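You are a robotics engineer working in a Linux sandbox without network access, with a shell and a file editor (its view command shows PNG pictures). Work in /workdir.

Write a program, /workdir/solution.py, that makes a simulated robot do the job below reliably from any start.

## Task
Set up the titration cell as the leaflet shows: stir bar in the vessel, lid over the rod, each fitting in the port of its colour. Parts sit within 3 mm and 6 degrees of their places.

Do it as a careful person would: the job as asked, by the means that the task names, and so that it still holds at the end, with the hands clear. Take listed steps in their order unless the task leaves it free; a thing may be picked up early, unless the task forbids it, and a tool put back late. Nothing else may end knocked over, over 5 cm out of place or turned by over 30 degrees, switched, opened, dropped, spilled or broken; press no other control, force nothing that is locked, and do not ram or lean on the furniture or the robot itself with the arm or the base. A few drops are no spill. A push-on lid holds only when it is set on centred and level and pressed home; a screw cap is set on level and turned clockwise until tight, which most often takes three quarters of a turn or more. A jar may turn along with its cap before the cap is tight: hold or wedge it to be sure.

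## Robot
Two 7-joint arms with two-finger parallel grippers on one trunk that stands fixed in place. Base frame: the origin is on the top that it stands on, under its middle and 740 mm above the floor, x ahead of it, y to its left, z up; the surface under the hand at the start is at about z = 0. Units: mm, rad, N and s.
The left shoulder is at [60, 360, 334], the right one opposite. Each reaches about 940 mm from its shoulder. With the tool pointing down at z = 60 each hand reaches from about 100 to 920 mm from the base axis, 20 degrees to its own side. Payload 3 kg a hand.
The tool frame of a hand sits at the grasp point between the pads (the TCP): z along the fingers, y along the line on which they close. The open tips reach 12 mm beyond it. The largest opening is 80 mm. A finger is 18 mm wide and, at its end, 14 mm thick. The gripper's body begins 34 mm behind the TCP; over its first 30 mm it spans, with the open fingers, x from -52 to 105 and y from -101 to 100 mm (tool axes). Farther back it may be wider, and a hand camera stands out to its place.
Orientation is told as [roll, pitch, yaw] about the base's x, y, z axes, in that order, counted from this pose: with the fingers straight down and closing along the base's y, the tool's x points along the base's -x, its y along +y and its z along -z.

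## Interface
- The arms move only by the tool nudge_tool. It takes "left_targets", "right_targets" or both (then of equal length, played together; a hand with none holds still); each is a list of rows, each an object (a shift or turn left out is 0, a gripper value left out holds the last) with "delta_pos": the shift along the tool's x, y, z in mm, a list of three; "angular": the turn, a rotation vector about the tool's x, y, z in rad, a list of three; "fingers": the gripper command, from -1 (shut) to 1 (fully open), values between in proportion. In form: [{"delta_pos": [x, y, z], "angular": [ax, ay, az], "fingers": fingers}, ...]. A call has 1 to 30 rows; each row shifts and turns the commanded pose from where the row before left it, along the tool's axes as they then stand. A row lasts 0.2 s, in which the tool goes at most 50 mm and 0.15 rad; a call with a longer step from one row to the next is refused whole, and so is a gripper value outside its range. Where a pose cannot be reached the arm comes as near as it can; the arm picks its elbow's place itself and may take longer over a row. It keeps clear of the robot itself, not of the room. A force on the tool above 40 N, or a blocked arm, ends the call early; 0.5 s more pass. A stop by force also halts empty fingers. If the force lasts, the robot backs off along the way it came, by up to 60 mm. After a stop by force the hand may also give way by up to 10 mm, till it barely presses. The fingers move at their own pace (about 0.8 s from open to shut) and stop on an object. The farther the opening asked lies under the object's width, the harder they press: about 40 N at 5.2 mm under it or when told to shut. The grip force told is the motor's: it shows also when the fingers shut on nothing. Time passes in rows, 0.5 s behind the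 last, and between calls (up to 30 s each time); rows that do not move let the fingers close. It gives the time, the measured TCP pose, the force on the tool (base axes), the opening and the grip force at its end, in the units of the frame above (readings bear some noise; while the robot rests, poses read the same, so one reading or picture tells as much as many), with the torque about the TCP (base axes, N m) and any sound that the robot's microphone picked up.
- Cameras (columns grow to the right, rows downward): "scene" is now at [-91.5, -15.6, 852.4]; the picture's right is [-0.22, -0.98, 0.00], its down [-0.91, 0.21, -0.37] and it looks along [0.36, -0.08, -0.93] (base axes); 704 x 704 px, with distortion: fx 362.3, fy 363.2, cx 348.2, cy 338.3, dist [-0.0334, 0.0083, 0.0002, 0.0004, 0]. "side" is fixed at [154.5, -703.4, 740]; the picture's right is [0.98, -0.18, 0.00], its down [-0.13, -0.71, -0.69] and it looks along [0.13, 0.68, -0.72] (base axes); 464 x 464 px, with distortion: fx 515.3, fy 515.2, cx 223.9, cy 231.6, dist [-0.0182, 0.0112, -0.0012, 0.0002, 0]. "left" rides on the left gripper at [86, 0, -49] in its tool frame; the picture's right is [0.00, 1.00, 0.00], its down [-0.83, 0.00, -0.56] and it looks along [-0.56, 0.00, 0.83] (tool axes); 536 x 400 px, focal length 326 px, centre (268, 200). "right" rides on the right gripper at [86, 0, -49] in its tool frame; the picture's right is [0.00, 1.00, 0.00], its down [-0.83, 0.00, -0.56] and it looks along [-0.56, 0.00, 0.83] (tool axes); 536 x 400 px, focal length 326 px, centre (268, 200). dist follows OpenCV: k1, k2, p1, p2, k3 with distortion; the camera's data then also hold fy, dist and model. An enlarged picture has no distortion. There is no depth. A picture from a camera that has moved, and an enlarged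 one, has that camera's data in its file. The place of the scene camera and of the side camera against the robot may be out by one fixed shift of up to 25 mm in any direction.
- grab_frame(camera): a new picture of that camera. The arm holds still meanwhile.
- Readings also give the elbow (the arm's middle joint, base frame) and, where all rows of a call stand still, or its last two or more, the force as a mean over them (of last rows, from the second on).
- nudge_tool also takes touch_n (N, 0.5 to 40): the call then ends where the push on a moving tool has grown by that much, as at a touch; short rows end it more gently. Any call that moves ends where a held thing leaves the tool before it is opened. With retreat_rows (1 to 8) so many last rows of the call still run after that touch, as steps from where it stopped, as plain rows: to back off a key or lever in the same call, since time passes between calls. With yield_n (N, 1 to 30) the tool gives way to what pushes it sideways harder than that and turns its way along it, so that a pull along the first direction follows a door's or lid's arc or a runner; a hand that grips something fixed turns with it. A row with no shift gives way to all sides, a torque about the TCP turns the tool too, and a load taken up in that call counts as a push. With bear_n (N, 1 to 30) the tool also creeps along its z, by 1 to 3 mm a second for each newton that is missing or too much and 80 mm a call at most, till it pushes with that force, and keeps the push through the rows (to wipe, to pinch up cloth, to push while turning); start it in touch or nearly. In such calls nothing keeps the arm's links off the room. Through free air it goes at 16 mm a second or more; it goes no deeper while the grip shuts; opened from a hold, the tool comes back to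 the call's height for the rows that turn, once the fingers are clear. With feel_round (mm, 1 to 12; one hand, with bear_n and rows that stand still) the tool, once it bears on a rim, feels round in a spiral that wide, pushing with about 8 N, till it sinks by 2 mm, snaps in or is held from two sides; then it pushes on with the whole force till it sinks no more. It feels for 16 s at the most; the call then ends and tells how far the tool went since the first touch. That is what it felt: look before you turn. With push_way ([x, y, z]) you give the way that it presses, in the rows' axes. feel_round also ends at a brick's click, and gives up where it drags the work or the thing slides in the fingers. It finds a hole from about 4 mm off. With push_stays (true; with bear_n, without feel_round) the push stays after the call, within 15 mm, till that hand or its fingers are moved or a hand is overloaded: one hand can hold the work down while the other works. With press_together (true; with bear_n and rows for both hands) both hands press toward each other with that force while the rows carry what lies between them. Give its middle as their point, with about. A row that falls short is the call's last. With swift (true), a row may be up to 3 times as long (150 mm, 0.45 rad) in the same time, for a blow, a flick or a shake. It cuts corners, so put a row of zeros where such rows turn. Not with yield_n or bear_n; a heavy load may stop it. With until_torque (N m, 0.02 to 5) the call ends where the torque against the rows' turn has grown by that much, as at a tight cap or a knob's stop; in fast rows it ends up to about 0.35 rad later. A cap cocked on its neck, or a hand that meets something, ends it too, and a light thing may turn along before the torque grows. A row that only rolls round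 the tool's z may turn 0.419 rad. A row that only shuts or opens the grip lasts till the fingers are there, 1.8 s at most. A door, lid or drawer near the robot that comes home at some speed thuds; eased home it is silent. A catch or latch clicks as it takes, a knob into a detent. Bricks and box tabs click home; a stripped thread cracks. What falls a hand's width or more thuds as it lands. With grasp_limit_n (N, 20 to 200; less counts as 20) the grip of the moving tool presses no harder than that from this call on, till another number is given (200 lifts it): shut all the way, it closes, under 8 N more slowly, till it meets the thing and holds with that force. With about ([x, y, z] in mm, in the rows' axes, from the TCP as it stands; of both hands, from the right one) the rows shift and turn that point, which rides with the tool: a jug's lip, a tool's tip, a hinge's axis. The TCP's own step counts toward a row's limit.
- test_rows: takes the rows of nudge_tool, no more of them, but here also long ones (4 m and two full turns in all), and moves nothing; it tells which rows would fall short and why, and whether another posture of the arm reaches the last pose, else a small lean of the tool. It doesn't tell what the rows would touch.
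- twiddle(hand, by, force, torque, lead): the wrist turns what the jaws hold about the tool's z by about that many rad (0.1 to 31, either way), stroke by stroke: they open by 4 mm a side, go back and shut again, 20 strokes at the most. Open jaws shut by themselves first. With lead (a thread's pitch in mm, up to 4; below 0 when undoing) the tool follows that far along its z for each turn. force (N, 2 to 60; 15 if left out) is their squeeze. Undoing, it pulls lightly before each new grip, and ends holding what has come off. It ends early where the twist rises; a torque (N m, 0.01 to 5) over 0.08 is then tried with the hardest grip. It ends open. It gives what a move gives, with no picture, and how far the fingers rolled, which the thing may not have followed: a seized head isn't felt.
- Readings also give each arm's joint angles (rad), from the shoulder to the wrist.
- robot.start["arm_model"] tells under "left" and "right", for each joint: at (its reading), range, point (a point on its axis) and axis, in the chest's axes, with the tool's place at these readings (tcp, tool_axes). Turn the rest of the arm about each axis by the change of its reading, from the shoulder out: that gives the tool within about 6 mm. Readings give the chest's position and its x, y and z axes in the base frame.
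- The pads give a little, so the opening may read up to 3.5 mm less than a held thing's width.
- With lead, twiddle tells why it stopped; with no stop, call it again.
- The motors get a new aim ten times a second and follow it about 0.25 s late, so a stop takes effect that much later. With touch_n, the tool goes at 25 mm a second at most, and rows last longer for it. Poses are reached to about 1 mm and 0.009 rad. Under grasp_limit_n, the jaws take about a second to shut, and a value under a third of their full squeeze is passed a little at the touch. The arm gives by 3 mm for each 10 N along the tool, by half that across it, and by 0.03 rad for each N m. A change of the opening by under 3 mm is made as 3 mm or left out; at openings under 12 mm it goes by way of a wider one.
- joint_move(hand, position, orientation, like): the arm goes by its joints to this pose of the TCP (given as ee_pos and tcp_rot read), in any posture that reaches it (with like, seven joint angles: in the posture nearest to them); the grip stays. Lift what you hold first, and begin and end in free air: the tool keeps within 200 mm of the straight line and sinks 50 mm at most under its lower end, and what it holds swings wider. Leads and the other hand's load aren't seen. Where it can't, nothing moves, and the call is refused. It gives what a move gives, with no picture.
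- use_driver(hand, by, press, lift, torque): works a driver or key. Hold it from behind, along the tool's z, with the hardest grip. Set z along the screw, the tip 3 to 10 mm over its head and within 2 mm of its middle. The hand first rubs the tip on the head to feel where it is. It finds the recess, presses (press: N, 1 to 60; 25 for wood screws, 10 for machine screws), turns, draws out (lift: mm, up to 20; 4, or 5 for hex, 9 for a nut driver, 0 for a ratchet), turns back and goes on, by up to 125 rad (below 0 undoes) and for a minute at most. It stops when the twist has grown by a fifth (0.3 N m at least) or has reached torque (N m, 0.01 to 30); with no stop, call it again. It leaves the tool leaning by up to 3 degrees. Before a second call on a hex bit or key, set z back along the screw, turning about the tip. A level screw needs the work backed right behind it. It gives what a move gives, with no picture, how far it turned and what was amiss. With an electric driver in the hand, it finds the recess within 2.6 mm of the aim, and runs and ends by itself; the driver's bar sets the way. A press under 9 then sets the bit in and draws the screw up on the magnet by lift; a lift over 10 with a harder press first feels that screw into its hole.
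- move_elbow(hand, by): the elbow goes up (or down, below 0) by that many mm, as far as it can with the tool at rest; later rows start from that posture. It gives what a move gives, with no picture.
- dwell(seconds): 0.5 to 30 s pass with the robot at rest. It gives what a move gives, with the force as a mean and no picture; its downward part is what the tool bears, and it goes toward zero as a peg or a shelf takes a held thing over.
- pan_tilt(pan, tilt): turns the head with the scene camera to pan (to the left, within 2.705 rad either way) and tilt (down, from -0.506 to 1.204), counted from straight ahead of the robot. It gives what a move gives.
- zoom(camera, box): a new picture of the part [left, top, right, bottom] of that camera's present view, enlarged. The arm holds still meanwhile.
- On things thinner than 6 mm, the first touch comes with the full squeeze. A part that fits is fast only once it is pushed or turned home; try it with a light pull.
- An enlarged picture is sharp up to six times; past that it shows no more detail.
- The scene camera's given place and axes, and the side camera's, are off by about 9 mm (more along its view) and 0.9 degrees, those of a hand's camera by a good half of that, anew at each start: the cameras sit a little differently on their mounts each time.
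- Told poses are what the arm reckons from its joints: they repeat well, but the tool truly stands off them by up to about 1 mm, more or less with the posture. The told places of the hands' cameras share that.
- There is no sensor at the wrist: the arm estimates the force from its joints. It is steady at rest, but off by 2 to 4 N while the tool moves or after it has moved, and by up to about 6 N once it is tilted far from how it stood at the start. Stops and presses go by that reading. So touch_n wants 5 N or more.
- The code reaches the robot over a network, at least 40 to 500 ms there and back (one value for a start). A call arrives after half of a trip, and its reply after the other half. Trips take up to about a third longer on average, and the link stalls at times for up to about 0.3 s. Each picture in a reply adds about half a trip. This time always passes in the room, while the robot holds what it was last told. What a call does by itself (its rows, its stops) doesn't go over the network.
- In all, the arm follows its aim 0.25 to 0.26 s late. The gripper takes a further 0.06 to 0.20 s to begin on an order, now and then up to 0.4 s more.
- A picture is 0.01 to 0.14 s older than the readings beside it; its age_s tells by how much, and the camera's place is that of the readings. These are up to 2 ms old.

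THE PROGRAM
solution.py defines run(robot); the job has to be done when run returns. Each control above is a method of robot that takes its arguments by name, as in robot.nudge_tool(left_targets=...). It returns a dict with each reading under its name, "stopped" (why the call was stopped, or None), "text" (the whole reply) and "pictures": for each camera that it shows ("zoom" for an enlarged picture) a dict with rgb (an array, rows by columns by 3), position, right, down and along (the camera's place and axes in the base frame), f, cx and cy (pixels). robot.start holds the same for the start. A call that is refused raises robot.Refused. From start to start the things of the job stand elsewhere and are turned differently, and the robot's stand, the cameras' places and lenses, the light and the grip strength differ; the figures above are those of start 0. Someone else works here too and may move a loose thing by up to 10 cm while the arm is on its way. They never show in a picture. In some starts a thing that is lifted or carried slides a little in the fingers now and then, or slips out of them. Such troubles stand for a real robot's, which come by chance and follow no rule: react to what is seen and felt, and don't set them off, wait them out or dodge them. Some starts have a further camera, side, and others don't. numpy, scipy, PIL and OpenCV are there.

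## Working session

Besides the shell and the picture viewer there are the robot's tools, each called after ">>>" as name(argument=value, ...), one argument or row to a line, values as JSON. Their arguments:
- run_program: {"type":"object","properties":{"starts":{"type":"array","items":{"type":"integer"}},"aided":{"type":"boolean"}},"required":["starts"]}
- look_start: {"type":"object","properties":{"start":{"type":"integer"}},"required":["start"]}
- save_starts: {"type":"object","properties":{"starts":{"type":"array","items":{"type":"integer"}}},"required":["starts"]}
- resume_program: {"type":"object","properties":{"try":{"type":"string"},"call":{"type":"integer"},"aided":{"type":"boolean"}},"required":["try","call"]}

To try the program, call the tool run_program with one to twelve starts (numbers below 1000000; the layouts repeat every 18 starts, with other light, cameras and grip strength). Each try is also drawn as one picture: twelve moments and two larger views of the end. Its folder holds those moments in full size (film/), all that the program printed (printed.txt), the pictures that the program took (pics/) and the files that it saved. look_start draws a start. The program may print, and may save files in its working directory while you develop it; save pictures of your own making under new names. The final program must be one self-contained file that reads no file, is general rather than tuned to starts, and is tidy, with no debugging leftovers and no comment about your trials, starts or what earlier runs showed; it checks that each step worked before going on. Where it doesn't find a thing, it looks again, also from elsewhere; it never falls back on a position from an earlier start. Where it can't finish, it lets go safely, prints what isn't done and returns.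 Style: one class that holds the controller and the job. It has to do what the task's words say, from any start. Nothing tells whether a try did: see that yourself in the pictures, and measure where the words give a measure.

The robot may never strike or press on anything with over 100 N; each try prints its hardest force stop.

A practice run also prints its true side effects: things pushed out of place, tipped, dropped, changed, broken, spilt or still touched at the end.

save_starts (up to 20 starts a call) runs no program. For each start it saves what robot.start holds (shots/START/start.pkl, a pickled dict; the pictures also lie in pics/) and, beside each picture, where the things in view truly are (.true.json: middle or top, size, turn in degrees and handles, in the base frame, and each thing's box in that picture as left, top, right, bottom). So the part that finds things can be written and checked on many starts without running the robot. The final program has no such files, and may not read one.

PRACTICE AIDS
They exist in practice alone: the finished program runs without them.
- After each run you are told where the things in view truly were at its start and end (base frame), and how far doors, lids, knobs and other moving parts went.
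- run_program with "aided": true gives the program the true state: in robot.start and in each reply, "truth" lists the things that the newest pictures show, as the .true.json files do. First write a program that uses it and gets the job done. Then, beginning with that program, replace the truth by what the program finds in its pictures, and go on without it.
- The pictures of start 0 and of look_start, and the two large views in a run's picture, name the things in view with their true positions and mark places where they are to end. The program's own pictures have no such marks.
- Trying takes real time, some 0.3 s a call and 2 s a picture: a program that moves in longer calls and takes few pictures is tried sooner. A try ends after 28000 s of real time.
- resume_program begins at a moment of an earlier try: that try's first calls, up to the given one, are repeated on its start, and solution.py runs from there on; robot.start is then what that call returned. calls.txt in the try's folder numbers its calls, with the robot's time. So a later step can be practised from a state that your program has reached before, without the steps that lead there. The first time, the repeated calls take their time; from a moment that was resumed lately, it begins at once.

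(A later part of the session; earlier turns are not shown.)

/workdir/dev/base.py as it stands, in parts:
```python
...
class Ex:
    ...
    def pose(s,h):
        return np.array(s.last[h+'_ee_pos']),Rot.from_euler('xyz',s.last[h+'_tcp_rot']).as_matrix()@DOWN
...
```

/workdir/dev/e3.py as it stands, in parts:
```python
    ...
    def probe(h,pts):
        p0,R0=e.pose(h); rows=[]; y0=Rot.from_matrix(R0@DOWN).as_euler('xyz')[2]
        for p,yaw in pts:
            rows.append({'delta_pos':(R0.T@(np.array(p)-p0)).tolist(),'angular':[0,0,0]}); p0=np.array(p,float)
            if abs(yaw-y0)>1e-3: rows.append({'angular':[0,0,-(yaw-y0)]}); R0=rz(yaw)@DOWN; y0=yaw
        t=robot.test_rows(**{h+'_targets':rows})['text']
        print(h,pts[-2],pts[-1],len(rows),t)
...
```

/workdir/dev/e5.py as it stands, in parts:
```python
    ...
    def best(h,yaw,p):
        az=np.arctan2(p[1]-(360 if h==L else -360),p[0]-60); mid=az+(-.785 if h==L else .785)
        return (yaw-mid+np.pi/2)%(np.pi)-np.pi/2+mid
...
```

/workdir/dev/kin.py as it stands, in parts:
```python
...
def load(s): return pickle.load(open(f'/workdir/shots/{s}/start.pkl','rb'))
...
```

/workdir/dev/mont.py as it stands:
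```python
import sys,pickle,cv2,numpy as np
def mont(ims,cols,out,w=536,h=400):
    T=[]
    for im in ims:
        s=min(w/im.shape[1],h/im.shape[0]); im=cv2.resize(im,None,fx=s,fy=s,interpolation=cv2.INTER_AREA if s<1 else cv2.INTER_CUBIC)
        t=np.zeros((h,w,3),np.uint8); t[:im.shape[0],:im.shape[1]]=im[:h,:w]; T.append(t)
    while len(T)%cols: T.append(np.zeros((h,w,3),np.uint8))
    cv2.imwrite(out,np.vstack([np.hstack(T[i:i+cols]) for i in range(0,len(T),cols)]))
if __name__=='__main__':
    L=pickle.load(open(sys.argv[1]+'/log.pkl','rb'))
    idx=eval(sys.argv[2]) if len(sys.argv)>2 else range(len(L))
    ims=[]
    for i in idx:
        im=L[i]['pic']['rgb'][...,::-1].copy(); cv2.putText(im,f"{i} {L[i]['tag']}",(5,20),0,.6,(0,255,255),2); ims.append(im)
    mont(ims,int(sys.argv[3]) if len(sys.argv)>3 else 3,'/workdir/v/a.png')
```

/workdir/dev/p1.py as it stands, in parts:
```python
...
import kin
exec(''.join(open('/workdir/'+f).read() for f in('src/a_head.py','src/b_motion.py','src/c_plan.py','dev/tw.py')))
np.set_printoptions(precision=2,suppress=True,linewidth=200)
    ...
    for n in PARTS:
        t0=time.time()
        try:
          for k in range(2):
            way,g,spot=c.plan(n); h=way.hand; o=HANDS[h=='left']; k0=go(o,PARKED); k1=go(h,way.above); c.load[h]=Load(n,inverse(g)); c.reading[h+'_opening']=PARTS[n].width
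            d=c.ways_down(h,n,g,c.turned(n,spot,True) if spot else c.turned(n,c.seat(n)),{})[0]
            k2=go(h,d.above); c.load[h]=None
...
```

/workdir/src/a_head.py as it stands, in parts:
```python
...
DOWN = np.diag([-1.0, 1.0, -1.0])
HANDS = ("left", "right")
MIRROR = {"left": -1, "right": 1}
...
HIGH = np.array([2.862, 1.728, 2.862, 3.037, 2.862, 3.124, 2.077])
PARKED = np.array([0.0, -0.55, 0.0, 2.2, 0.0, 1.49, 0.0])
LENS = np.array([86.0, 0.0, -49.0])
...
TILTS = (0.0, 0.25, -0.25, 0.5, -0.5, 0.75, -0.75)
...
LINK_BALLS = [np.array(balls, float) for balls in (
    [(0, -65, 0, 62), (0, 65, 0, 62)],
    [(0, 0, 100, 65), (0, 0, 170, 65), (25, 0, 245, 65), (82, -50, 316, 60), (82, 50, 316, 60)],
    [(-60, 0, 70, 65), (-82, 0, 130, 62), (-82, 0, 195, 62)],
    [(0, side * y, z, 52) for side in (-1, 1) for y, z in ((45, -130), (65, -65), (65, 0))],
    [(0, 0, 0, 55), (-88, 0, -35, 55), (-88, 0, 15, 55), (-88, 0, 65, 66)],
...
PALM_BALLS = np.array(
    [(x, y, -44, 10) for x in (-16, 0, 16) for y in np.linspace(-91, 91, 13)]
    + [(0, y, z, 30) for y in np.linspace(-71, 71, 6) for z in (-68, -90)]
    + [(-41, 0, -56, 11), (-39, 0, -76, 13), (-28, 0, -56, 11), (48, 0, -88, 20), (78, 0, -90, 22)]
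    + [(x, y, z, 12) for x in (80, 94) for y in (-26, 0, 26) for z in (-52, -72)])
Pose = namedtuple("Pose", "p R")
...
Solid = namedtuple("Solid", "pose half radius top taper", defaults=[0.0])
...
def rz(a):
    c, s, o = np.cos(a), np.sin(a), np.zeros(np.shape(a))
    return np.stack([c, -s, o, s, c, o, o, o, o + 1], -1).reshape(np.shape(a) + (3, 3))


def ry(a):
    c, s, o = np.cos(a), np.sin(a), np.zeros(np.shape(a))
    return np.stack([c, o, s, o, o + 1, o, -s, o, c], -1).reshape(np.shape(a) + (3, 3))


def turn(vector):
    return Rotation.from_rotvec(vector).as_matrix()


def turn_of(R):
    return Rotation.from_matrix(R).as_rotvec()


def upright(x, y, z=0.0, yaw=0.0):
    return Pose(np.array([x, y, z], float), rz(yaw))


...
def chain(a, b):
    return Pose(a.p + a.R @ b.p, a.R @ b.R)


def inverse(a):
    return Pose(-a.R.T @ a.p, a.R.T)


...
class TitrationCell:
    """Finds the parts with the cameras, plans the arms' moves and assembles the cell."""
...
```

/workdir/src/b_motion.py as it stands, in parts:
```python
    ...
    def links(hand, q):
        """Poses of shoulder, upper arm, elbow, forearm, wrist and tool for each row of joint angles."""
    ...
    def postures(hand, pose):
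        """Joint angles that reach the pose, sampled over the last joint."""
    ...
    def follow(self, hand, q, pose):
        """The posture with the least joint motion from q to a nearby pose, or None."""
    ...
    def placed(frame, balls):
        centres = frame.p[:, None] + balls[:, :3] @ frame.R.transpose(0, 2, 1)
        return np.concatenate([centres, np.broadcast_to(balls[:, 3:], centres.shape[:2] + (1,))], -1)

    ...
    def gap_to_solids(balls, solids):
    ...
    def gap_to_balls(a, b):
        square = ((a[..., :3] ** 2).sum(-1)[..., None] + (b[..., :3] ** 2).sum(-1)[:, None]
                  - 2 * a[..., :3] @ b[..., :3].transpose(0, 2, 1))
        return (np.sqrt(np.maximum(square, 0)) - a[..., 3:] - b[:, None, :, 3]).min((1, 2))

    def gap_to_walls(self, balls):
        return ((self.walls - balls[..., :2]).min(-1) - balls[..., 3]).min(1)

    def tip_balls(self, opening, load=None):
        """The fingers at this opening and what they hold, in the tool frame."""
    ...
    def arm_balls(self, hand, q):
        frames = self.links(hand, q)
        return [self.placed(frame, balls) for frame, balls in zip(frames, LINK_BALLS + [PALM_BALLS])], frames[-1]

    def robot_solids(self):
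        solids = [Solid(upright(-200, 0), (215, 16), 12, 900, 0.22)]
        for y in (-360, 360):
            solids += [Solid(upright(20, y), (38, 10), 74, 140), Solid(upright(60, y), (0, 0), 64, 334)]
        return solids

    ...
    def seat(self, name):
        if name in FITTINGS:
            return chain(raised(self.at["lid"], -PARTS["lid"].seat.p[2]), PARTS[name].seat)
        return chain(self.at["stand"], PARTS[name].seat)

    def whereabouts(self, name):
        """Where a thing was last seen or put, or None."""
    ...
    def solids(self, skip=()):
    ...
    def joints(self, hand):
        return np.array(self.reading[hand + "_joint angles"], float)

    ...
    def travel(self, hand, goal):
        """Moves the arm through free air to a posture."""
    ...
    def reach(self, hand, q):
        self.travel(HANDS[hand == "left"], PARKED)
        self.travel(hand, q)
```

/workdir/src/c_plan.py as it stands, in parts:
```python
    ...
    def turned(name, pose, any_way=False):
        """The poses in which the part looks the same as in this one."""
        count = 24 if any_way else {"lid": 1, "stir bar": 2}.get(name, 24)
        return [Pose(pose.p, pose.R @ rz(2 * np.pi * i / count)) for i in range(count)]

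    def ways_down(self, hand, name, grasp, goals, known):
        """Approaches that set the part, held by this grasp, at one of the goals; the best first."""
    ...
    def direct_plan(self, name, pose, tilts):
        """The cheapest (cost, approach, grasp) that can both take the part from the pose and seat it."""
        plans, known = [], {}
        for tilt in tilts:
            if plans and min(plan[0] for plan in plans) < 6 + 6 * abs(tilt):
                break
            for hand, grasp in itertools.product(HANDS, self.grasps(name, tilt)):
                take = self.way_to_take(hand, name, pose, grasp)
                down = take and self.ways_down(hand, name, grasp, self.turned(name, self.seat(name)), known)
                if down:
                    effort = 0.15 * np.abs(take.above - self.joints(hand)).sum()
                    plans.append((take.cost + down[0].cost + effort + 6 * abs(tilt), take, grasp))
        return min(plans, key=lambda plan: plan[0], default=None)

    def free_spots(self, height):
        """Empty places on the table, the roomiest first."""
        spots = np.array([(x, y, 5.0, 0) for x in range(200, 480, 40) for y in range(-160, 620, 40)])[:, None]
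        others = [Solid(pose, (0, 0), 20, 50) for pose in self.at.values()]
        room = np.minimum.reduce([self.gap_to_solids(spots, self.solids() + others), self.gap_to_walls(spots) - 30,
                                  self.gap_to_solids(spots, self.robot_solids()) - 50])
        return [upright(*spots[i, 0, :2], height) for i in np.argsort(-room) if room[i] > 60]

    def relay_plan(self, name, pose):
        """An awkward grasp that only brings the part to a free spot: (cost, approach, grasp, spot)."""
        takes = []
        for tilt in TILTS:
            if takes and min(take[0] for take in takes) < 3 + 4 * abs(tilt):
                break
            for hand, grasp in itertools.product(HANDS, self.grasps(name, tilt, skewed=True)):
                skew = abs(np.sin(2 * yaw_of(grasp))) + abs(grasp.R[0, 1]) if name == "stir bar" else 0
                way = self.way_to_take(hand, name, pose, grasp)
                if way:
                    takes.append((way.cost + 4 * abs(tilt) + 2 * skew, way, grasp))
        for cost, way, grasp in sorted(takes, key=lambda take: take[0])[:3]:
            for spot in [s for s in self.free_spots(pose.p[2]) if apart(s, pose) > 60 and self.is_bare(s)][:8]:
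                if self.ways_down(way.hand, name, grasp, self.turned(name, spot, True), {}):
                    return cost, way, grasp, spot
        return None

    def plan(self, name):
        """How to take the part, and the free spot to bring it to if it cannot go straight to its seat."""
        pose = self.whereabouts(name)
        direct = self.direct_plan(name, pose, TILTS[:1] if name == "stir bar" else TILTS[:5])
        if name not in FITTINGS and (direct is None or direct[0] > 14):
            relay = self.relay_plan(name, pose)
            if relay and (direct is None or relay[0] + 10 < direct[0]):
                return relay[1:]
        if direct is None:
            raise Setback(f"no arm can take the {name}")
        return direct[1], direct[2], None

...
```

```bash
cd /workdir; python3 - <<'EOF'
s=open('src/a_head.py').read()
s=s.replace("PARKED = np.array([0.0, -0.55, 0.0, 2.2, 0.0, 1.49, 0.0])","PARKED = np.array([0.0, -0.45, 0.0, 1.6, 0.0, 1.99, 0.0])")
open('src/a_head.py','w').write(s)
s=open('src/c_plan.py').read()
s=s.replace("< 6 + 6 * abs(tilt):","< 7 + 12 * abs(tilt):").replace("effort + 6 * abs(tilt)","effort + 12 * abs(tilt)")
a=s.index("    def free_spots"); b=s.index("    def relay_plan")
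s=s[:a]+'''    def free_spots(self, pose):
        """Empty places on the table to which a part can be brought from this pose, the handiest first."""
        spots = np.array([(x, y, 5.0, 0) for x in range(160, 500, 40) for y in range(-160, 660, 40)])[:, None]
        others = [Solid(other, (0, 0), 20, 50) for other in self.at.values()]
        room = np.minimum.reduce([self.gap_to_solids(spots, self.solids() + others), self.gap_to_walls(spots) - 30,
                                  self.gap_to_solids(spots, self.robot_solids()) - 110])
        merit = np.minimum(room, 120) - 0.05 * np.linalg.norm(spots[:, 0, :3] - pose.p, axis=1)
        spots = (upright(*spots[i, 0, :2], pose.p[2]) for i in np.argsort(-merit) if room[i] > 50)
        return itertools.islice(filter(self.is_bare, spots), 8)

'''+s[b:]
a=s.index("            for spot in [s for"); b=s.index("        return None\n\n    def plan")
s=s[:a]+'''            for spot in self.free_spots(pose):
                for down in self.ways_down(way.hand, name, grasp, self.turned(name, spot, True), {})[:12:3]:
                    onward = self.direct_plan(name, chain(down.pose, inverse(grasp)), TILTS[:1])
                    if onward and onward[0] < 12:
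                        return cost, way, grasp, chain(down.pose, inverse(grasp))
'''+s[b:]
s=s.replace("direct[0] > 14","direct[0] > 15").replace("relay[0] + 10 < direct[0]","relay[0] + 12 < direct[0]")
open('src/c_plan.py','w').write(s)
s=open('dev/p1.py').read()
s=s.replace("c.turned(n,spot,True) if spot","[spot] if spot").replace("        t0=time.time()\n","        t0=time.time()\n        if c.whereabouts(n) is None: print('  FAIL no truth',n); c.done.append(n); c.at[n]=c.seat(n); continue\n")
open('dev/p1.py','w').write(s)
EOF
(python3 dev/p1.py 'range(0,9)' > /tmp/a.txt &  python3 dev/p1.py 'range(9,18)' > /tmp/b.txt; wait); cat /tmp/a.txt /tmp/b.txt | awk '/^start/||/FAIL/||/RELAY/||/^ ?\[/||/free way/||(/tilt/&&!/tilt 0.00/)||/take ([4-9]|[1-9][0-9])\./||/put ([6-9]|[1-9][0-9])\./'
```

```text
start 0 [730. 550.] stand [236.93 -31.76]
start 9 [730. 950.] stand [403.84 372.16]
  lid       l tilt 0.25 take 3.1 put 0.5 legs 2 2  1.7s
  sleeve    r tilt 0.25 take 1.9 put 1.4 legs 1 2  1.2s
  stopper   r tilt 0.25 take 1.1 put 0.3 legs 2 2  1.9s
  temperatu l tilt 0.25 take 2.7 put 0.7 legs 1 2  1.6s
  electrode r tilt 0.25 take 0.3 put 4.1 legs 2 2  2.6s
start 10 [730. 650.] stand [230.06 159.93]Traceback (most recent call last):
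  File "/workdir/dev/p1.py", line 24, in <module>
    way,g,spot=c.plan(n); h=way.hand; o=HANDS[h=='left']; k0=go(o,PARKED); k1=go(h,way.above); c.load[h]=Load(n,inverse(g)); c.reading[h+'_opening']=PARTS[n].width
               ~~~~~~^^^
  File "<string>", line 534, in plan
  File "<string>", line 522, in relay_plan
  File "<string>", line 507, in <genexpr>
TypeError: 'generator' object is not subscriptable
Traceback (most recent call last):
  File "/workdir/dev/p1.py", line 24, in <module>
    way,g,spot=c.plan(n); h=way.hand; o=HANDS[h=='left']; k0=go(o,PARKED); k1=go(h,way.above); c.load[h]=Load(n,inverse(g)); c.reading[h+'_opening']=PARTS[n].width
               ~~~~~~^^^
  File "<string>", line 534, in plan
  File "<string>", line 522, in relay_plan
  File "<string>", line 507, in <genexpr>
TypeError: 'generator' object is not subscriptable
```

```bash
cd /workdir; python3 - <<'EOF'
s=open('src/c_plan.py').read()
s=s.replace("        spots = (upright(*spots[i, 0, :2], pose.p[2])","        poses = (upright(*spots[i, 0, :2], pose.p[2])").replace("filter(self.is_bare, spots)","filter(self.is_bare, poses)")
open('src/c_plan.py','w').write(s)
EOF
(python3 dev/p1.py 'range(0,9)' > /tmp/a.txt &  python3 dev/p1.py 'range(9,18)' > /tmp/b.txt; wait); cat /tmp/a.txt <(echo) /tmp/b.txt | awk '/^start/||/FAIL/||/RELAY/||/^ ?\[/||/free way/||(/tilt/&&!/tilt 0.00/)||/take ([4-9]|[1-9][0-9])\./||/put ([6-9]|[1-9][0-9])\./'
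```

```text
start 0 [730. 550.] stand [236.93 -31.76]
  stir bar  r tilt 0.25 take 2.3 put 0.1 legs 2 1 RELAY [360. 280.   5.] 0.9s
  lid       r tilt 0.25 take 4.6 put 0.5 legs 2 2  1.2s
start 1 [730. 850.] stand [391.29 318.44]
  vessel    r tilt 0.25 take 0.7 put 0.1 legs 1 2  1.0s
  lid       l tilt 0.25 take 0.7 put 1.4 legs 1 2  0.9s
  FAIL no truth sleeve
  FAIL no truth stopper
  FAIL no truth temperature probe
  FAIL no truth dosing tip
  FAIL no truth drying tube
  FAIL no truth electrode
start 2 [730. 550.] stand [324.05  71.35]
  lid       r tilt 0.25 take 2.9 put 1.1 legs 2 3  2.5s
  drying tu l tilt 0.25 take 2.1 put 2.8 legs 1 2  0.8s
  electrode l tilt 0.25 take 0.2 put 4.4 legs 1 2  3.1s
start 3 [730. 650.] stand [394.92 -49.58]
  stir bar  r tilt 0.00 take 6.2 put 3.1 legs 1 1  0.2s
  lid       l tilt 0.25 take 4.0 put 0.5 legs 2 2  2.1s
start 4 [730. 950.] stand [418.6  217.38]
  vessel    l tilt 0.25 take 10.5 put 0.2 legs 2 2  2.6s
  lid       l tilt 0.25 take 0.5 put 0.5 legs 1 2  1.3s
start 5 [730. 550.] stand [418.29  -9.36]
  drying tu l tilt 0.50 take 3.0 put 2.1 legs 1 2  1.0s
  electrode l tilt 0.25 take 1.7 put 4.7 legs 1 2  1.5s
start 6 [730. 650.] stand [304.89 133.35]
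  lid       l tilt 0.25 take 3.0 put 0.6 legs 2 2  1.7s
start 7 [680. 600.] stand [306.69  59.57]
[ 0.   -0.45  0.    1.6   0.    1.99  0.  ] [ 0.03  0.85  1.7   2.37 -0.96  1.15 -1.28] [ 401.97 -360.    679.73] [ 29. 112. 230.] None [[202.26 133.44]
 [246.46  43.13]
 [667.72 218.  ]]
   vessel FAIL the right arm finds no free way
start 8 [730. 650.] stand [367.62  47.74]
  stir bar  l tilt 0.25 take 3.2 put 0.1 legs 2 2 RELAY [360. 480.   5.] 3.7s
  FAIL no truth sleeve
  FAIL no truth stopper
  FAIL no truth temperature probe
  FAIL no truth dosing tip
  FAIL no truth drying tube
  FAIL no truth electrode
start 9 [730. 950.] stand [403.84 372.16]
  lid       l tilt 0.25 take 3.1 put 0.5 legs 2 2  1.8s
  sleeve    r tilt 0.25 take 1.9 put 1.4 legs 1 2  1.3s
  stopper   r tilt 0.25 take 1.1 put 0.3 legs 2 2  3.2s
  temperatu l tilt 0.25 take 2.7 put 0.7 legs 1 2  2.1s
  electrode r tilt 0.25 take 0.3 put 4.1 legs 2 2  2.7s
start 10 [730. 650.] stand [230.06 159.93]
  stir bar  l tilt 0.25 take 0.1 put 0.1 legs 1 1 RELAY [360. 280.   5.] 1.7s
  lid       l tilt 0.25 take 5.4 put 2.7 legs 2 2  2.3s
  stopper   r tilt 0.00 take 6.5 put 0.1 legs 1 1  1.2s
  temperatu r tilt 0.25 take 2.5 put 1.0 legs 1 1  1.6s
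  dosing ti l tilt 0.25 take 0.2 put 1.0 legs 1 1  3.9s
  drying tu l tilt 0.25 take 0.1 put 3.3 legs 1 2  2.6s
  electrode l tilt 0.25 take 0.2 put 4.9 legs 1 1  1.9s
start 11 [730. 650.] stand [234.77  59.4 ]
  stir bar  l tilt 0.00 take 0.0 put 0.0 legs 1 1 RELAY [440. 520.   5.] 0.9s
start 12 [730. 750.] stand [400.48   5.14]
  stir bar  l tilt 0.00 take 0.5 put 0.0 legs 1 1 RELAY [480. 560.   5.] 1.0s
  FAIL no truth sleeve
  FAIL no truth stopper
  FAIL no truth temperature probe
  FAIL no truth dosing tip
  FAIL no truth drying tube
  FAIL no truth electrode
start 13 [730. 600.] stand [416.  -23.5]
  stir bar  l tilt 0.00 take 0.6 put 0.1 legs 1 1 RELAY [240.  40.   5.] 1.1s
  drying tu l tilt 0.25 take 1.5 put 2.4 legs 1 2  1.1s
  electrode l tilt 0.25 take 0.3 put 4.1 legs 1 2  2.4s
start 14 [730. 750.] stand [164.42 206.03]
[ 1.15  0.9   0.16  1.04 -0.09  0.97 -3.31] [1.07 0.35 0.27 2.11 0.24 0.72 1.32] [316.63 420.74 231.88] [166.37 205.69 155.85] vessel [[154.79  15.  ]
 [ 67.77  32.52]
 [160.02  84.  ]]
   vessel FAIL the right arm finds no free way
   stir bar FAIL no arm can take the stir bar
  lid       r tilt 0.25 take 0.1 put 0.6 legs 1 1  3.6s
  stopper   r tilt 0.25 take 0.4 put 3.1 legs 1 2  2.4s
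  drying tu r tilt 0.50 take 0.6 put 4.0 legs 1 2  5.3s
  electrode r tilt 0.50 take 0.2 put 6.5 legs 1 2  5.6s
start 15 [730. 850.] stand [403.89 188.65]
  lid       l tilt 0.25 take 3.6 put 0.8 legs 2 2  0.9s
  FAIL no truth sleeve
  FAIL no truth stopper
  FAIL no truth temperature probe
  FAIL no truth dosing tip
  FAIL no truth drying tube
  FAIL no truth electrode
start 16 [680. 600.] stand [266.48 177.41]
  stir bar  r tilt 0.25 take 2.7 put 0.1 legs 2 2 RELAY [440. 280.   5.] 3.6s
  lid       r tilt 0.25 take 4.6 put 0.5 legs 2 2  2.7s
  drying tu l tilt 0.25 take 0.1 put 3.1 legs 1 2  1.5s
start 17 [730. 650.] stand [200.93  68.94]
  vessel    r tilt 0.50 take 3.4 put 0.1 legs 1 2  0.9s
  stir bar  r tilt 0.25 take 0.1 put 0.1 legs 1 1 RELAY [360. 320.   5.] 1.6s
  FAIL no truth sleeve
  FAIL no truth stopper
  FAIL no truth temperature probe
  FAIL no truth dosing tip
  FAIL no truth drying tube
  FAIL no truth electrode
```

```bash
cd /workdir; cat > dev/e7.py <<'EOF'

def run(robot):
    import pickle,re
    c=TitrationCell(robot); c.leaflets=[upright(600,y) for y in (-300,100,400)]; c.walls=np.array([720.,930.]); out=[]
    c.travel('left',PARKED); c.travel('right',PARKED); rng=np.random.default_rng(1)
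    for hand,home,target,n in (('right',(380,120),(60,360),260),('right',(300,-40),(-10,0),140),('left',(330,120),(-10,30),140),('left',(450,300),(60,360),300)):
        q=c.postures(hand,Pose(np.array([*home,360.]),DOWN)); q=q[np.argmin(np.abs(q[:,2])+np.abs(q[:,4]))]
        c.reach(hand,q); a=c.aim[hand]; q0=c.joints(hand)
        for i in range(n):
            z=rng.choice([15,35,70,110,135,160,200,260]); tilt=rng.choice([0,0,.25,-.25,.5,-.5]); yaw=rng.uniform(-1.6,2.6)*MIRROR[hand]+np.arctan2(home[1]+360*MIRROR[hand],home[0]-60)*.7
            if target[0]<0: d=rng.uniform(-.3,1.75)*(1 if hand=='right' else -1)*rng.choice([1,1,-1]); r=190 if abs(d)>.9 else 280
            else: d=rng.uniform(-1.5,0) if hand=='right' else rng.uniform(-1.2,1.2); r=370
            p1=np.array([target[0]+r*np.cos(d),target[1]+r*np.sin(d),z]); p2=np.array([*target,z],float); R=rz(yaw)@ry(tilt)@DOWN
            mid=Pose(np.array([max(p1[0],300),p1[1],300.]),R); way=[a,Pose((a.p+mid.p)/2,rz(yaw/2)@DOWN),mid,Pose(np.array([mid.p[0],p1[1],z]),R),Pose(p1,R),Pose(p2,R)]
            rows=[{'delta_pos':(u.R.T@(v.p-u.p)).tolist(),'angular':turn_of(u.R.T@v.R).tolist()} for u,v in zip(way,way[1:])]
            try: t=robot.test_rows(**{hand+'_targets':rows})['text']
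            except robot.Refused as e: t='REF '+str(e)
            out.append((hand,target,q0,[(w.p,w.R) for w in way],t))
            if i<2: print(t[:400])
    pickle.dump(out,open('probe.pkl','wb'))
EOF
cat src/a_head.py src/b_motion.py src/c_plan.py dev/e7.py > solution.py
```

```text
(no output)
```

>>> run_program(
  starts=[9],
  aided=true,
)

```text
start 9: the program ran to its end; ended at 74 s after 847 calls; force stops 0; side effects: none; picture: runs/012_start9/film.png
truly, at the start (base frame, mm): cell stand middle [395.0, 381.0, 70.0], turned 45.0 degrees; titration vessel middle [421.0, 671.0, 43.0], turned 171.0 degrees; long stir bar middle [242.0, 639.0, 5.0], turned -123.0 degrees; cell lid middle [187.0, 504.0, 19.0], turned 122.0 degrees; electrode sleeve middle [211.0, 237.0, 98.0], turned -118.0 degrees; glass electrode middle [137.0, 96.0, 79.0], turned -118.0 degrees; dosing tip middle [174.0, 167.0, 81.0], turned -118.0 degrees; temperature probe middle [156.0, 131.0, 83.0], turned -118.0 degrees; drying tube middle [119.0, 60.0, 117.0], turned -118.0 degrees; port stopper middle [193.0, 202.0, 107.0], turned -118.0 degrees; leaflet middle [622.0, 350.0, 133.0], turned -90.0 degrees; keeper disc middle [418.0, -125.0, 12.0], turned -90.0 degrees; leaflet middle [622.0, -290.0, 133.0], turned -90.0 degrees; fitting holder middle [165.0, 149.0, 49.0], turned -118.0 degrees
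truly, at the end (base frame, mm): cell stand middle [395.0, 381.0, 70.0], turned 45.0 degrees; titration vessel middle [421.0, 671.0, 43.0], turned 171.0 degrees; long stir bar middle [242.0, 639.0, 5.0], turned -123.0 degrees; cell lid middle [187.0, 504.0, 19.0], turned 122.0 degrees; electrode sleeve middle [211.0, 237.0, 98.0], turned -118.0 degrees; glass electrode middle [137.0, 96.0, 79.0], turned -118.0 degrees; dosing tip middle [174.0, 167.0, 81.0], turned -118.0 degrees; temperature probe middle [156.0, 131.0, 83.0], turned -118.0 degrees; drying tube middle [119.0, 60.0, 117.0], turned -118.0 degrees; port stopper middle [193.0, 202.0, 107.0], turned -118.0 degrees; leaflet middle [622.0, 350.0, 133.0], turned -90.0 degrees; fitting holder middle [165.0, 149.0, 49.0], turned -118.0 degrees
right hand would fall short: row 5 (row 5: the arm would meet the robot's body; short by 192.0 mm and 0.0 rad; no clear posture reaches the last pose from here)
right hand would fall short: row 5 (row 5: the arm would meet the other arm; short by 211.0 mm and 0.0 rad; no clear posture reaches the last pose from here)
right hand would fall short: row 5 (row 5: the arm would meet the robot's body; short by 41.0 mm and 0.0 rad; no clear posture reaches the last pose from here)
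right hand would fall short: row 5 (row 5: the arm would meet the robot's body; short by 50.0 mm and 0.0 rad; no clear posture reaches the last pose from here)
left hand would fall short: row 5 (row 5: the arm would meet the robot's body; short by 71.0 mm and 0.0 rad; no clear posture reaches the last pose from here)
left hand would fall short: row 5 (row 5: the arm would meet the robot's body; short by 127.0 mm and 0.0 rad; no clear posture reaches the last pose from here)
left hand would fall short: row 5 (row 5: joint 4 at its end (1 is at the shoulder); short by 231.0 mm and 0.0 rad; no clear posture reaches the last pose from here)
left hand would fall short: row 5 (row 5: joint 4 at its end (1 is at the shoulder); short by 288.0 mm and 0.0 rad; no clear posture reaches the last pose from here)
```

```bash
cd /workdir; cat > dev/p2.py <<'EOF'
import sys,time,pickle,re,collections; sys.path.insert(0,'/workdir/dev')
import kin
exec(''.join(open('/workdir/'+f).read() for f in('src/a_head.py','src/b_motion.py','src/c_plan.py','dev/tw.py')))
np.set_printoptions(precision=1,suppress=True,linewidth=200)
class Rb: pass
r=Rb(); r.start=kin.load(9); c=TitrationCell(r); c.leaflets=[]
D=pickle.load(open('runs/012_start9/probe.pkl','rb')); out=[]; why=collections.Counter()
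for hand,target,q,way,t in D:
    m=re.search(r'short: row 5 \(row 5: ([^;]*); short by ([\d.]+)',t)
    if not m: why['other']+=1; continue
    why[(hand,target,m[1][:40])]+=1
    if 'meet' not in m[1]: continue
    way=[Pose(*w) for w in way]; d=way[5].p-way[4].p; way[5]=Pose(way[5].p-d/np.linalg.norm(d)*float(m[2]),way[5].R)
    for u,v in zip(way,way[1:]):
        w=turn_of(u.R.T@v.R)
        for k in np.linspace(0,1,7)[1:]:
            if q is not None: q=c.follow(hand,q,Pose(u.p+k*(v.p-u.p),u.R@turn(k*w)))
    if q is not None: out.append((hand,target,m[1],q,way[5].p,way[5].R))
print(why); pickle.dump(out,open('dev/bound.pkl','wb'))
EOF
python3 dev/p2.py; cat > dev/p3.py <<'EOF'
import sys,time,pickle,re,collections; sys.path.insert(0,'/workdir/dev')
import kin
exec(''.join(open('/workdir/'+f).read() for f in('src/a_head.py','src/b_motion.py','src/c_plan.py','dev/tw.py')))
np.set_printoptions(precision=1,suppress=True,linewidth=200)
class Rb: pass
r=Rb(); r.start=kin.load(9); c=TitrationCell(r); c.leaflets=[]
G=collections.defaultdict(list); tips=c.tip_balls(80)
for hand,target,why,q,p,R in pickle.load(open('dev/bound.pkl','rb')):
    parts,tool=c.arm_balls(hand,q); parts.append(c.placed(tool,tips)); o=HANDS[hand=='left']; op,_=c.arm_balls(o,PARKED); best=[]
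    for nm,b in zip(('','','fore4','fore5','wrist','palm','tips'),parts):
        if not nm: continue
        for i,s in enumerate(c.robot_solids()): best.append((c.gap_to_solids(b,[s])[0],nm,('mast','base','col','base','col')[i]))
        best+= [(c.gap_to_balls(b,op[0])[0],nm,'oshoulder'),(c.gap_to_balls(b,op[1])[0],nm,'oupper')]
        if nm!='fore4': best+=[(c.gap_to_balls(b,parts[0])[0],nm,'shoulder'),(c.gap_to_balls(b,parts[1][:,:2])[0],nm,'upper')]
    g,a,b=min(best); G[(hand,b,a,why[-9:])].append(g)
for k in sorted(G): print(k,len(G[k]),np.percentile(G[k],[0,10,50,90,100]))
EOF
python3 dev/p3.py
```

```text
Counter({('right', (60, 360), 'the arm would meet the other arm'): 137, 'other': 127, ('left', (60, 360), "the arm would meet the robot's body"): 126, ('right', (60, 360), "the arm would meet the robot's body"): 104, ('left', (60, 360), 'joint 4 at its end (1 is at the shoulder'): 101, ('left', (-10, 30), "the arm would meet the robot's body"): 87, ('right', (-10, 0), "the arm would meet the robot's body"): 79, ('left', (60, 360), 'joint 2, 4 at its end (1 is at the shoul'): 50, ('left', (60, 360), 'joint 4, 7 at its end (1 is at the shoul'): 9, ('left', (60, 360), 'joint 4, 6 at its end (1 is at the shoul'): 8, ('left', (60, 360), 'joint 4, 5 at its end (1 is at the shoul'): 3, ('right', (-10, 0), 'the arm would meet the other arm'): 2, ('left', (-10, 30), 'joint 4 at its end (1 is at the shoulder'): 2, ('left', (60, 360), 'joint 3, 4 at its end (1 is at the shoul'): 2, ('left', (-10, 30), 'joint 2, 4 at its end (1 is at the shoul'): 1, ('left', (-10, 30), 'joint 7 at its end (1 is at the shoulder'): 1, ('left', (60, 360), 'joint 2, 4, 7 at its end (1 is at the sh'): 1})
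('left', 'base', 'palm', "ot's body") 5 [15.1 16.8 21.  28.6 30. ]
('left', 'mast', 'fore5', "ot's body") 18 [-59.2 -31.1  -7.6  13.7  16.1]
('left', 'mast', 'palm', "ot's body") 39 [-28.9 -10.9   4.3  19.4  27.9]
('left', 'mast', 'tips', "ot's body") 1 [23.1 23.1 23.1 23.1 23.1]
('left', 'mast', 'wrist', "ot's body") 5 [-15.9 -13.3  -4.4  11.   12.8]
('left', 'shoulder', 'fore5', "ot's body") 8 [-15.6  -9.5   5.8  16.9  17.9]
('left', 'shoulder', 'palm', "ot's body") 1 [-4.1 -4.1 -4.1 -4.1 -4.1]
('right', 'base', 'palm', "ot's body") 50 [ 0.1 14.6 20.4 27.2 30.9]
('right', 'base', 'palm', 'other arm') 1 [9.5 9.5 9.5 9.5 9.5]
('right', 'base', 'tips', "ot's body") 1 [28.3 28.3 28.3 28.3 28.3]
('right', 'base', 'wrist', "ot's body") 6 [ 4.4 10.3 18.4 28.3 34.8]
('right', 'col', 'palm', "ot's body") 1 [-0.2 -0.2 -0.2 -0.2 -0.2]
('right', 'col', 'palm', 'other arm') 25 [-31.3  -9.1   1.2  13.   19. ]
('right', 'col', 'wrist', "ot's body") 8 [-8.8 -7.2  0.4  3.9  6.2]
('right', 'mast', 'fore5', "ot's body") 23 [-64.4 -37.7   0.5  17.3  29.3]
('right', 'mast', 'fore5', 'other arm') 1 [1.4 1.4 1.4 1.4 1.4]
('right', 'mast', 'palm', "ot's body") 38 [-36.5 -20.1   2.3  13.2  24.5]
('right', 'mast', 'tips', "ot's body") 2 [ 9.3  9.6 11.  12.4 12.8]
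('right', 'mast', 'wrist', "ot's body") 5 [-7.6 -7.3 -0.9 14.3 20.8]
('right', 'oshoulder', 'fore5', "ot's body") 18 [-16.7  -8.2  19.2  30.4  35.1]
('right', 'oshoulder', 'fore5', 'other arm') 28 [-19.5 -17.    0.3  24.2  35.3]
('right', 'oshoulder', 'palm', 'other arm') 36 [-17.6  -2.6  11.4  21.   26. ]
('right', 'oshoulder', 'wrist', "ot's body") 6 [-2.4 -2.3  4.1 16.3 24.2]
('right', 'oshoulder', 'wrist', 'other arm') 41 [-10.6  -6.5   0.9   9.3  27.4]
```

```bash
cd /workdir; cat > dev/p4.py <<'EOF'
import sys,time,pickle,re,collections; sys.path.insert(0,'/workdir/dev')
import kin
from scipy.optimize import least_squares
exec(''.join(open('/workdir/'+f).read() for f in('src/a_head.py','src/b_motion.py','src/c_plan.py','dev/tw.py')))
np.set_printoptions(precision=1,suppress=True,linewidth=200)
class Rb: pass
r=Rb(); r.start=kin.load(9); c=TitrationCell(r); c.leaflets=[]
D=pickle.load(open('dev/bound.pkl','rb')); tips=c.tip_balls(80)
F={h:c.links(h,np.array([d[3] for d in D if d[0]==h])) for h in HANDS}
P0=dict(mx=20,mt=.22,mr=45,mz=0,bx=20,bhx=38,bhy=10,br=90,bt=140,cr=70,s1=-65,s2=65,sr1=62,sr2=62,f1=-65,f2=65,fr1=52,fr2=52,wr=55,w7=66,w7z=65,w7x=0,w7y=0,w7r=40,w6y=0,w6z=-35,px=0,pr=30,py=71,pz=-90,cr2=22,cx2=78,cz2=-90,gx=-39,gr=13,gz=-76)
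def gaps(g):
    out=[]
    for h in HANDS:
        f=F[h]; n=len(f[0].p)
        B={'fore5':c.placed(f[3],np.array([(0,y*k,z,r) for y,r in((g['f1'],g['fr1']),(g['f2'],g['fr2'])) for k,z in((.7,-130),(1,-65),(1,0))])),
           'fore4':c.placed(f[2],LINK_BALLS[2]),
           'wrist':c.placed(f[4],np.array([(0,0,0,55),(-88,g['w6y'],g['w6z'],g['wr']),(-88,0,15,g['wr']),(-88,0,g['w7z'],g['w7'])])),
           'palm':c.placed(f[5],np.r_[PALM_BALLS[:39],PALM_BALLS[-12:],[(g['px'],y,z,g['pr']) for y in np.linspace(-g['py'],g['py'],6) for z in(-68,g['pz'])],[(g['w7x'],g['w7y'],-125,g['w7r']),(g['cx2'],0,g['cz2'],g['cr2']),(g['gx'],0,g['gz'],g['gr'])],tips])}
        zs=np.arange(0,800,25.)
        O={'mast':np.array([(g['mx']-g['mr']-g['mt']*z,0,z,g['mr']) for z in zs])[None]}
        sh=np.array([(0,g['s1'],0,g['sr1']),(0,g['s2'],0,g['sr2'])]); o=HANDS[h=='left']
        O['osh']=c.placed(c.links(o,PARKED)[0],sh); O['sh']=c.placed(f[0],sh)
        S={'base':[Solid(upright(g['bx'],y),(g['bhx'],g['bhy']),g['br'],g['bt']) for y in(-360,360)],'col':[Solid(upright(60,y),(0,0),g['cr'],334) for y in(-360,360)]}
        names=[];G=[]
        for a,b in B.items():
            for k,v in O.items():
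                if (a,k)!=('fore4','sh'): names.append((a,k)); G.append(c.gap_to_balls(b,v))
            for k,v in S.items(): names.append((a,k)); G.append(c.gap_to_solids(b,v))
        G=np.array(G); out+=[(G[i,j],h,names[i]) for j,i in enumerate(G.argmin(0))]
    return out
K=list(P0); x0=np.array([P0[k] for k in K],float); sc=np.array([.1 if k=='mt' else 20 for k in K])
P0.update(w7x=40,w7y=-30)
best=None
for wx,wy in((35,35),(35,-35),(-35,35),(-35,-35)):
    x1=x0.copy(); x1[K.index('w7x')]=wx; x1[K.index('w7y')]=wy
    s=least_squares(lambda x:np.r_[[o[0] for o in gaps(dict(zip(K,x)))],(x-x1)/sc*3],x1,loss='soft_l1',f_scale=4,x_scale=sc,max_nfev=30); print(wx,wy,s.cost)
    if best is None or s.cost<best.cost: best=s
g=dict(zip(K,best.x)); print({k:round(float(v),2) for k,v in g.items()})
G=collections.defaultdict(list)
for v,h,n in gaps(g): G[(h,)+n].append(v)
for k in sorted(G): print(k,len(G[k]),np.percentile(G[k],[0,10,50,90,100]))
EOF
time python3 dev/p4.py
```

```text
35 35 3972.2916950942245
35 -35 4029.2327093684407
-35 35 3965.5747361478316
-35 -35 3789.0739739302217
{'mx': 61.44, 'mt': 0.28, 'mr': -0.18, 'mz': 0.0, 'bx': 28.49, 'bhx': 46.49, 'bhy': 13.03, 'br': 81.56, 'bt': 149.18, 'cr': 62.06, 's1': -74.99, 's2': 67.28, 'sr1': 65.24, 'sr2': 59.21, 'f1': -93.43, 'f2': 82.21, 'fr1': 24.52, 'fr2': 25.85, 'wr': 50.94, 'w7': 51.79, 'w7z': 49.05, 'w7x': -11.46, 'w7y': -64.24, 'w7r': 30.8, 'w6y': -2.01, 'w6z': -25.56, 'px': -1.13, 'pr': 27.12, 'py': 80.16, 'pz': -89.11, 'cr2': 24.82, 'cx2': 58.28, 'cz2': -76.9, 'gx': -23.17, 'gr': 37.87, 'gz': -68.53}
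('left', 'fore5', 'mast') 14 [-17.4  -8.9   0.1   5.    7.6]
('left', 'fore5', 'sh') 4 [-5.  -4.4  0.6 20.7 27.8]
('left', 'palm', 'base') 9 [-6.5 -6.  -0.7  2.5  3.7]
('left', 'palm', 'mast') 47 [-9.4 -3.7 -0.1  7.2 13.8]
('left', 'palm', 'sh') 1 [-1.5 -1.5 -1.5 -1.5 -1.5]
('left', 'wrist', 'mast') 2 [-3.6 -3.2 -1.3  0.5  0.9]
('right', 'fore5', 'mast') 9 [-3.9 -3.7  0.2 11.  11.2]
('right', 'fore5', 'osh') 24 [-15.3 -14.1  -0.9  18.   31.4]
('right', 'palm', 'base') 97 [-16.3  -6.8   0.1   6.1  14.2]
('right', 'palm', 'col') 20 [-29.4  -9.6   1.2   7.2  16.6]
('right', 'palm', 'mast') 54 [-12.2  -6.9  -1.4   9.4  26.2]
('right', 'palm', 'osh') 44 [-12.9  -7.    0.1   5.    7.7]
('right', 'wrist', 'base') 6 [-4.6 -4.5 -2.8 -0.6  0.7]
('right', 'wrist', 'mast') 4 [-3.2 -2.2  0.4  8.2 11.5]
('right', 'wrist', 'osh') 32 [-4.2 -3.1  0.7  4.6 10.6]
real	1m30.431s
user	1m31.484s
sys	0m7.619s
```

```bash
cd /workdir; python3 - <<'EOF'
s=open('dev/p4.py').read()
s=s.replace("P0=dict(mx=20,mt=.22,mr=45,mz=0,","P0=dict(mx=50,mt=.25,mr=15,my=5,ml=80,ftx=0,ftr=60,fth=50,")
s=s.replace("O={'mast':np.array([(g['mx']-g['mr']-g['mt']*z,0,z,g['mr']) for z in zs])[None]}","O={}")
s=s.replace("S={'base'","S={'mast':[Solid(Pose(np.array([g['mx']-g['ml']/2,0,0]),ry(-g['mt'])),(g['ml']/2-g['mr'],g['my']),g['mr'],900)],'foot':[Solid(upright(g['ftx'],0),(0,0),g['ftr'],g['fth'])],'base'")
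s=s.replace("((35,35),(35,-35),(-35,35),(-35,-35))","((-20,-55),)")
open('dev/p4.py','w').write(s)
EOF
time python3 dev/p4.py; python3 - <<'EOF'
import pickle,cv2,sys
sys.path.insert(0,'/workdir/dev')
from mont import mont
import kin
L=pickle.load(open('/workdir/runs/011_start11/log.pkl','rb'))
ims=[l['pic']['rgb'][...,::-1] for l in L]+[kin.load(s)['pictures']['side']['rgb'][...,::-1] for s in (0,7)]
mont(ims,3,'/workdir/v/a.png',500,500)
EOF
```

```text
-20 -55 3439.0994969077765
{'mx': 42.21, 'mt': 0.24, 'mr': -14.67, 'my': 9.27, 'ml': 79.89, 'ftx': -15.58, 'ftr': 60.85, 'fth': 56.53, 'bx': 26.83, 'bhx': 44.83, 'bhy': 10.72, 'br': 83.52, 'bt': 149.32, 'cr': 59.62, 's1': -74.84, 's2': 114.13, 'sr1': 63.78, 'sr2': 70.0, 'f1': -31.93, 'f2': 101.42, 'fr1': 23.58, 'fr2': 12.15, 'wr': 52.66, 'w7': 54.35, 'w7z': 54.09, 'w7x': -12.48, 'w7y': -67.56, 'w7r': 29.99, 'w6y': -0.87, 'w6z': -25.65, 'px': 1.02, 'pr': 32.35, 'py': 78.21, 'pz': -82.55, 'cr2': 19.65, 'cx2': 94.33, 'cz2': -66.07, 'gx': -23.32, 'gr': 38.04, 'gz': -60.17}
('left', 'fore5', 'sh') 3 [-1.8 -1.3  0.5  0.6  0.7]
('left', 'palm', 'base') 8 [-7.5 -7.4 -2.3  1.3  3.7]
('left', 'palm', 'foot') 18 [-6.7 -5.   0.2  2.8  5. ]
('left', 'palm', 'mast') 39 [-7.  -3.8  0.5  6.6 16.8]
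('left', 'palm', 'osh') 1 [-3.7 -3.7 -3.7 -3.7 -3.7]
('left', 'palm', 'sh') 1 [0.3 0.3 0.3 0.3 0.3]
('left', 'wrist', 'mast') 2 [-4.6 -4.  -1.7  0.7  1.3]
('left', 'wrist', 'osh') 3 [-5.3 -4.3  0.   3.   3.7]
('left', 'wrist', 'sh') 2 [-0.3  1.1  7.  12.8 14.3]
('right', 'fore5', 'mast') 6 [-2.2 -2.1 -0.7 10.  17.6]
('right', 'fore5', 'osh') 22 [-18.2 -14.    0.6  13.3  21.7]
('right', 'palm', 'base') 94 [-15.   -6.8   0.1   7.   15.6]
('right', 'palm', 'col') 22 [-26.9 -11.    0.1   5.3  15. ]
('right', 'palm', 'foot') 11 [-10.8  -4.3  -0.6   7.8  18.1]
('right', 'palm', 'mast') 45 [-6.9 -6.  -1.9 10.5 25.2]
('right', 'palm', 'osh') 40 [-11.1  -6.6  -0.2   4.6   9.4]
('right', 'wrist', 'base') 9 [-5.9 -5.7 -1.1  0.   0.1]
('right', 'wrist', 'mast') 5 [-3.5 -2.5  0.8  3.7  4. ]
('right', 'wrist', 'osh') 36 [-4.7 -3.8  0.8  4.3 32.5]
real	0m21.811s
user	0m22.391s
sys	0m1.535s
```

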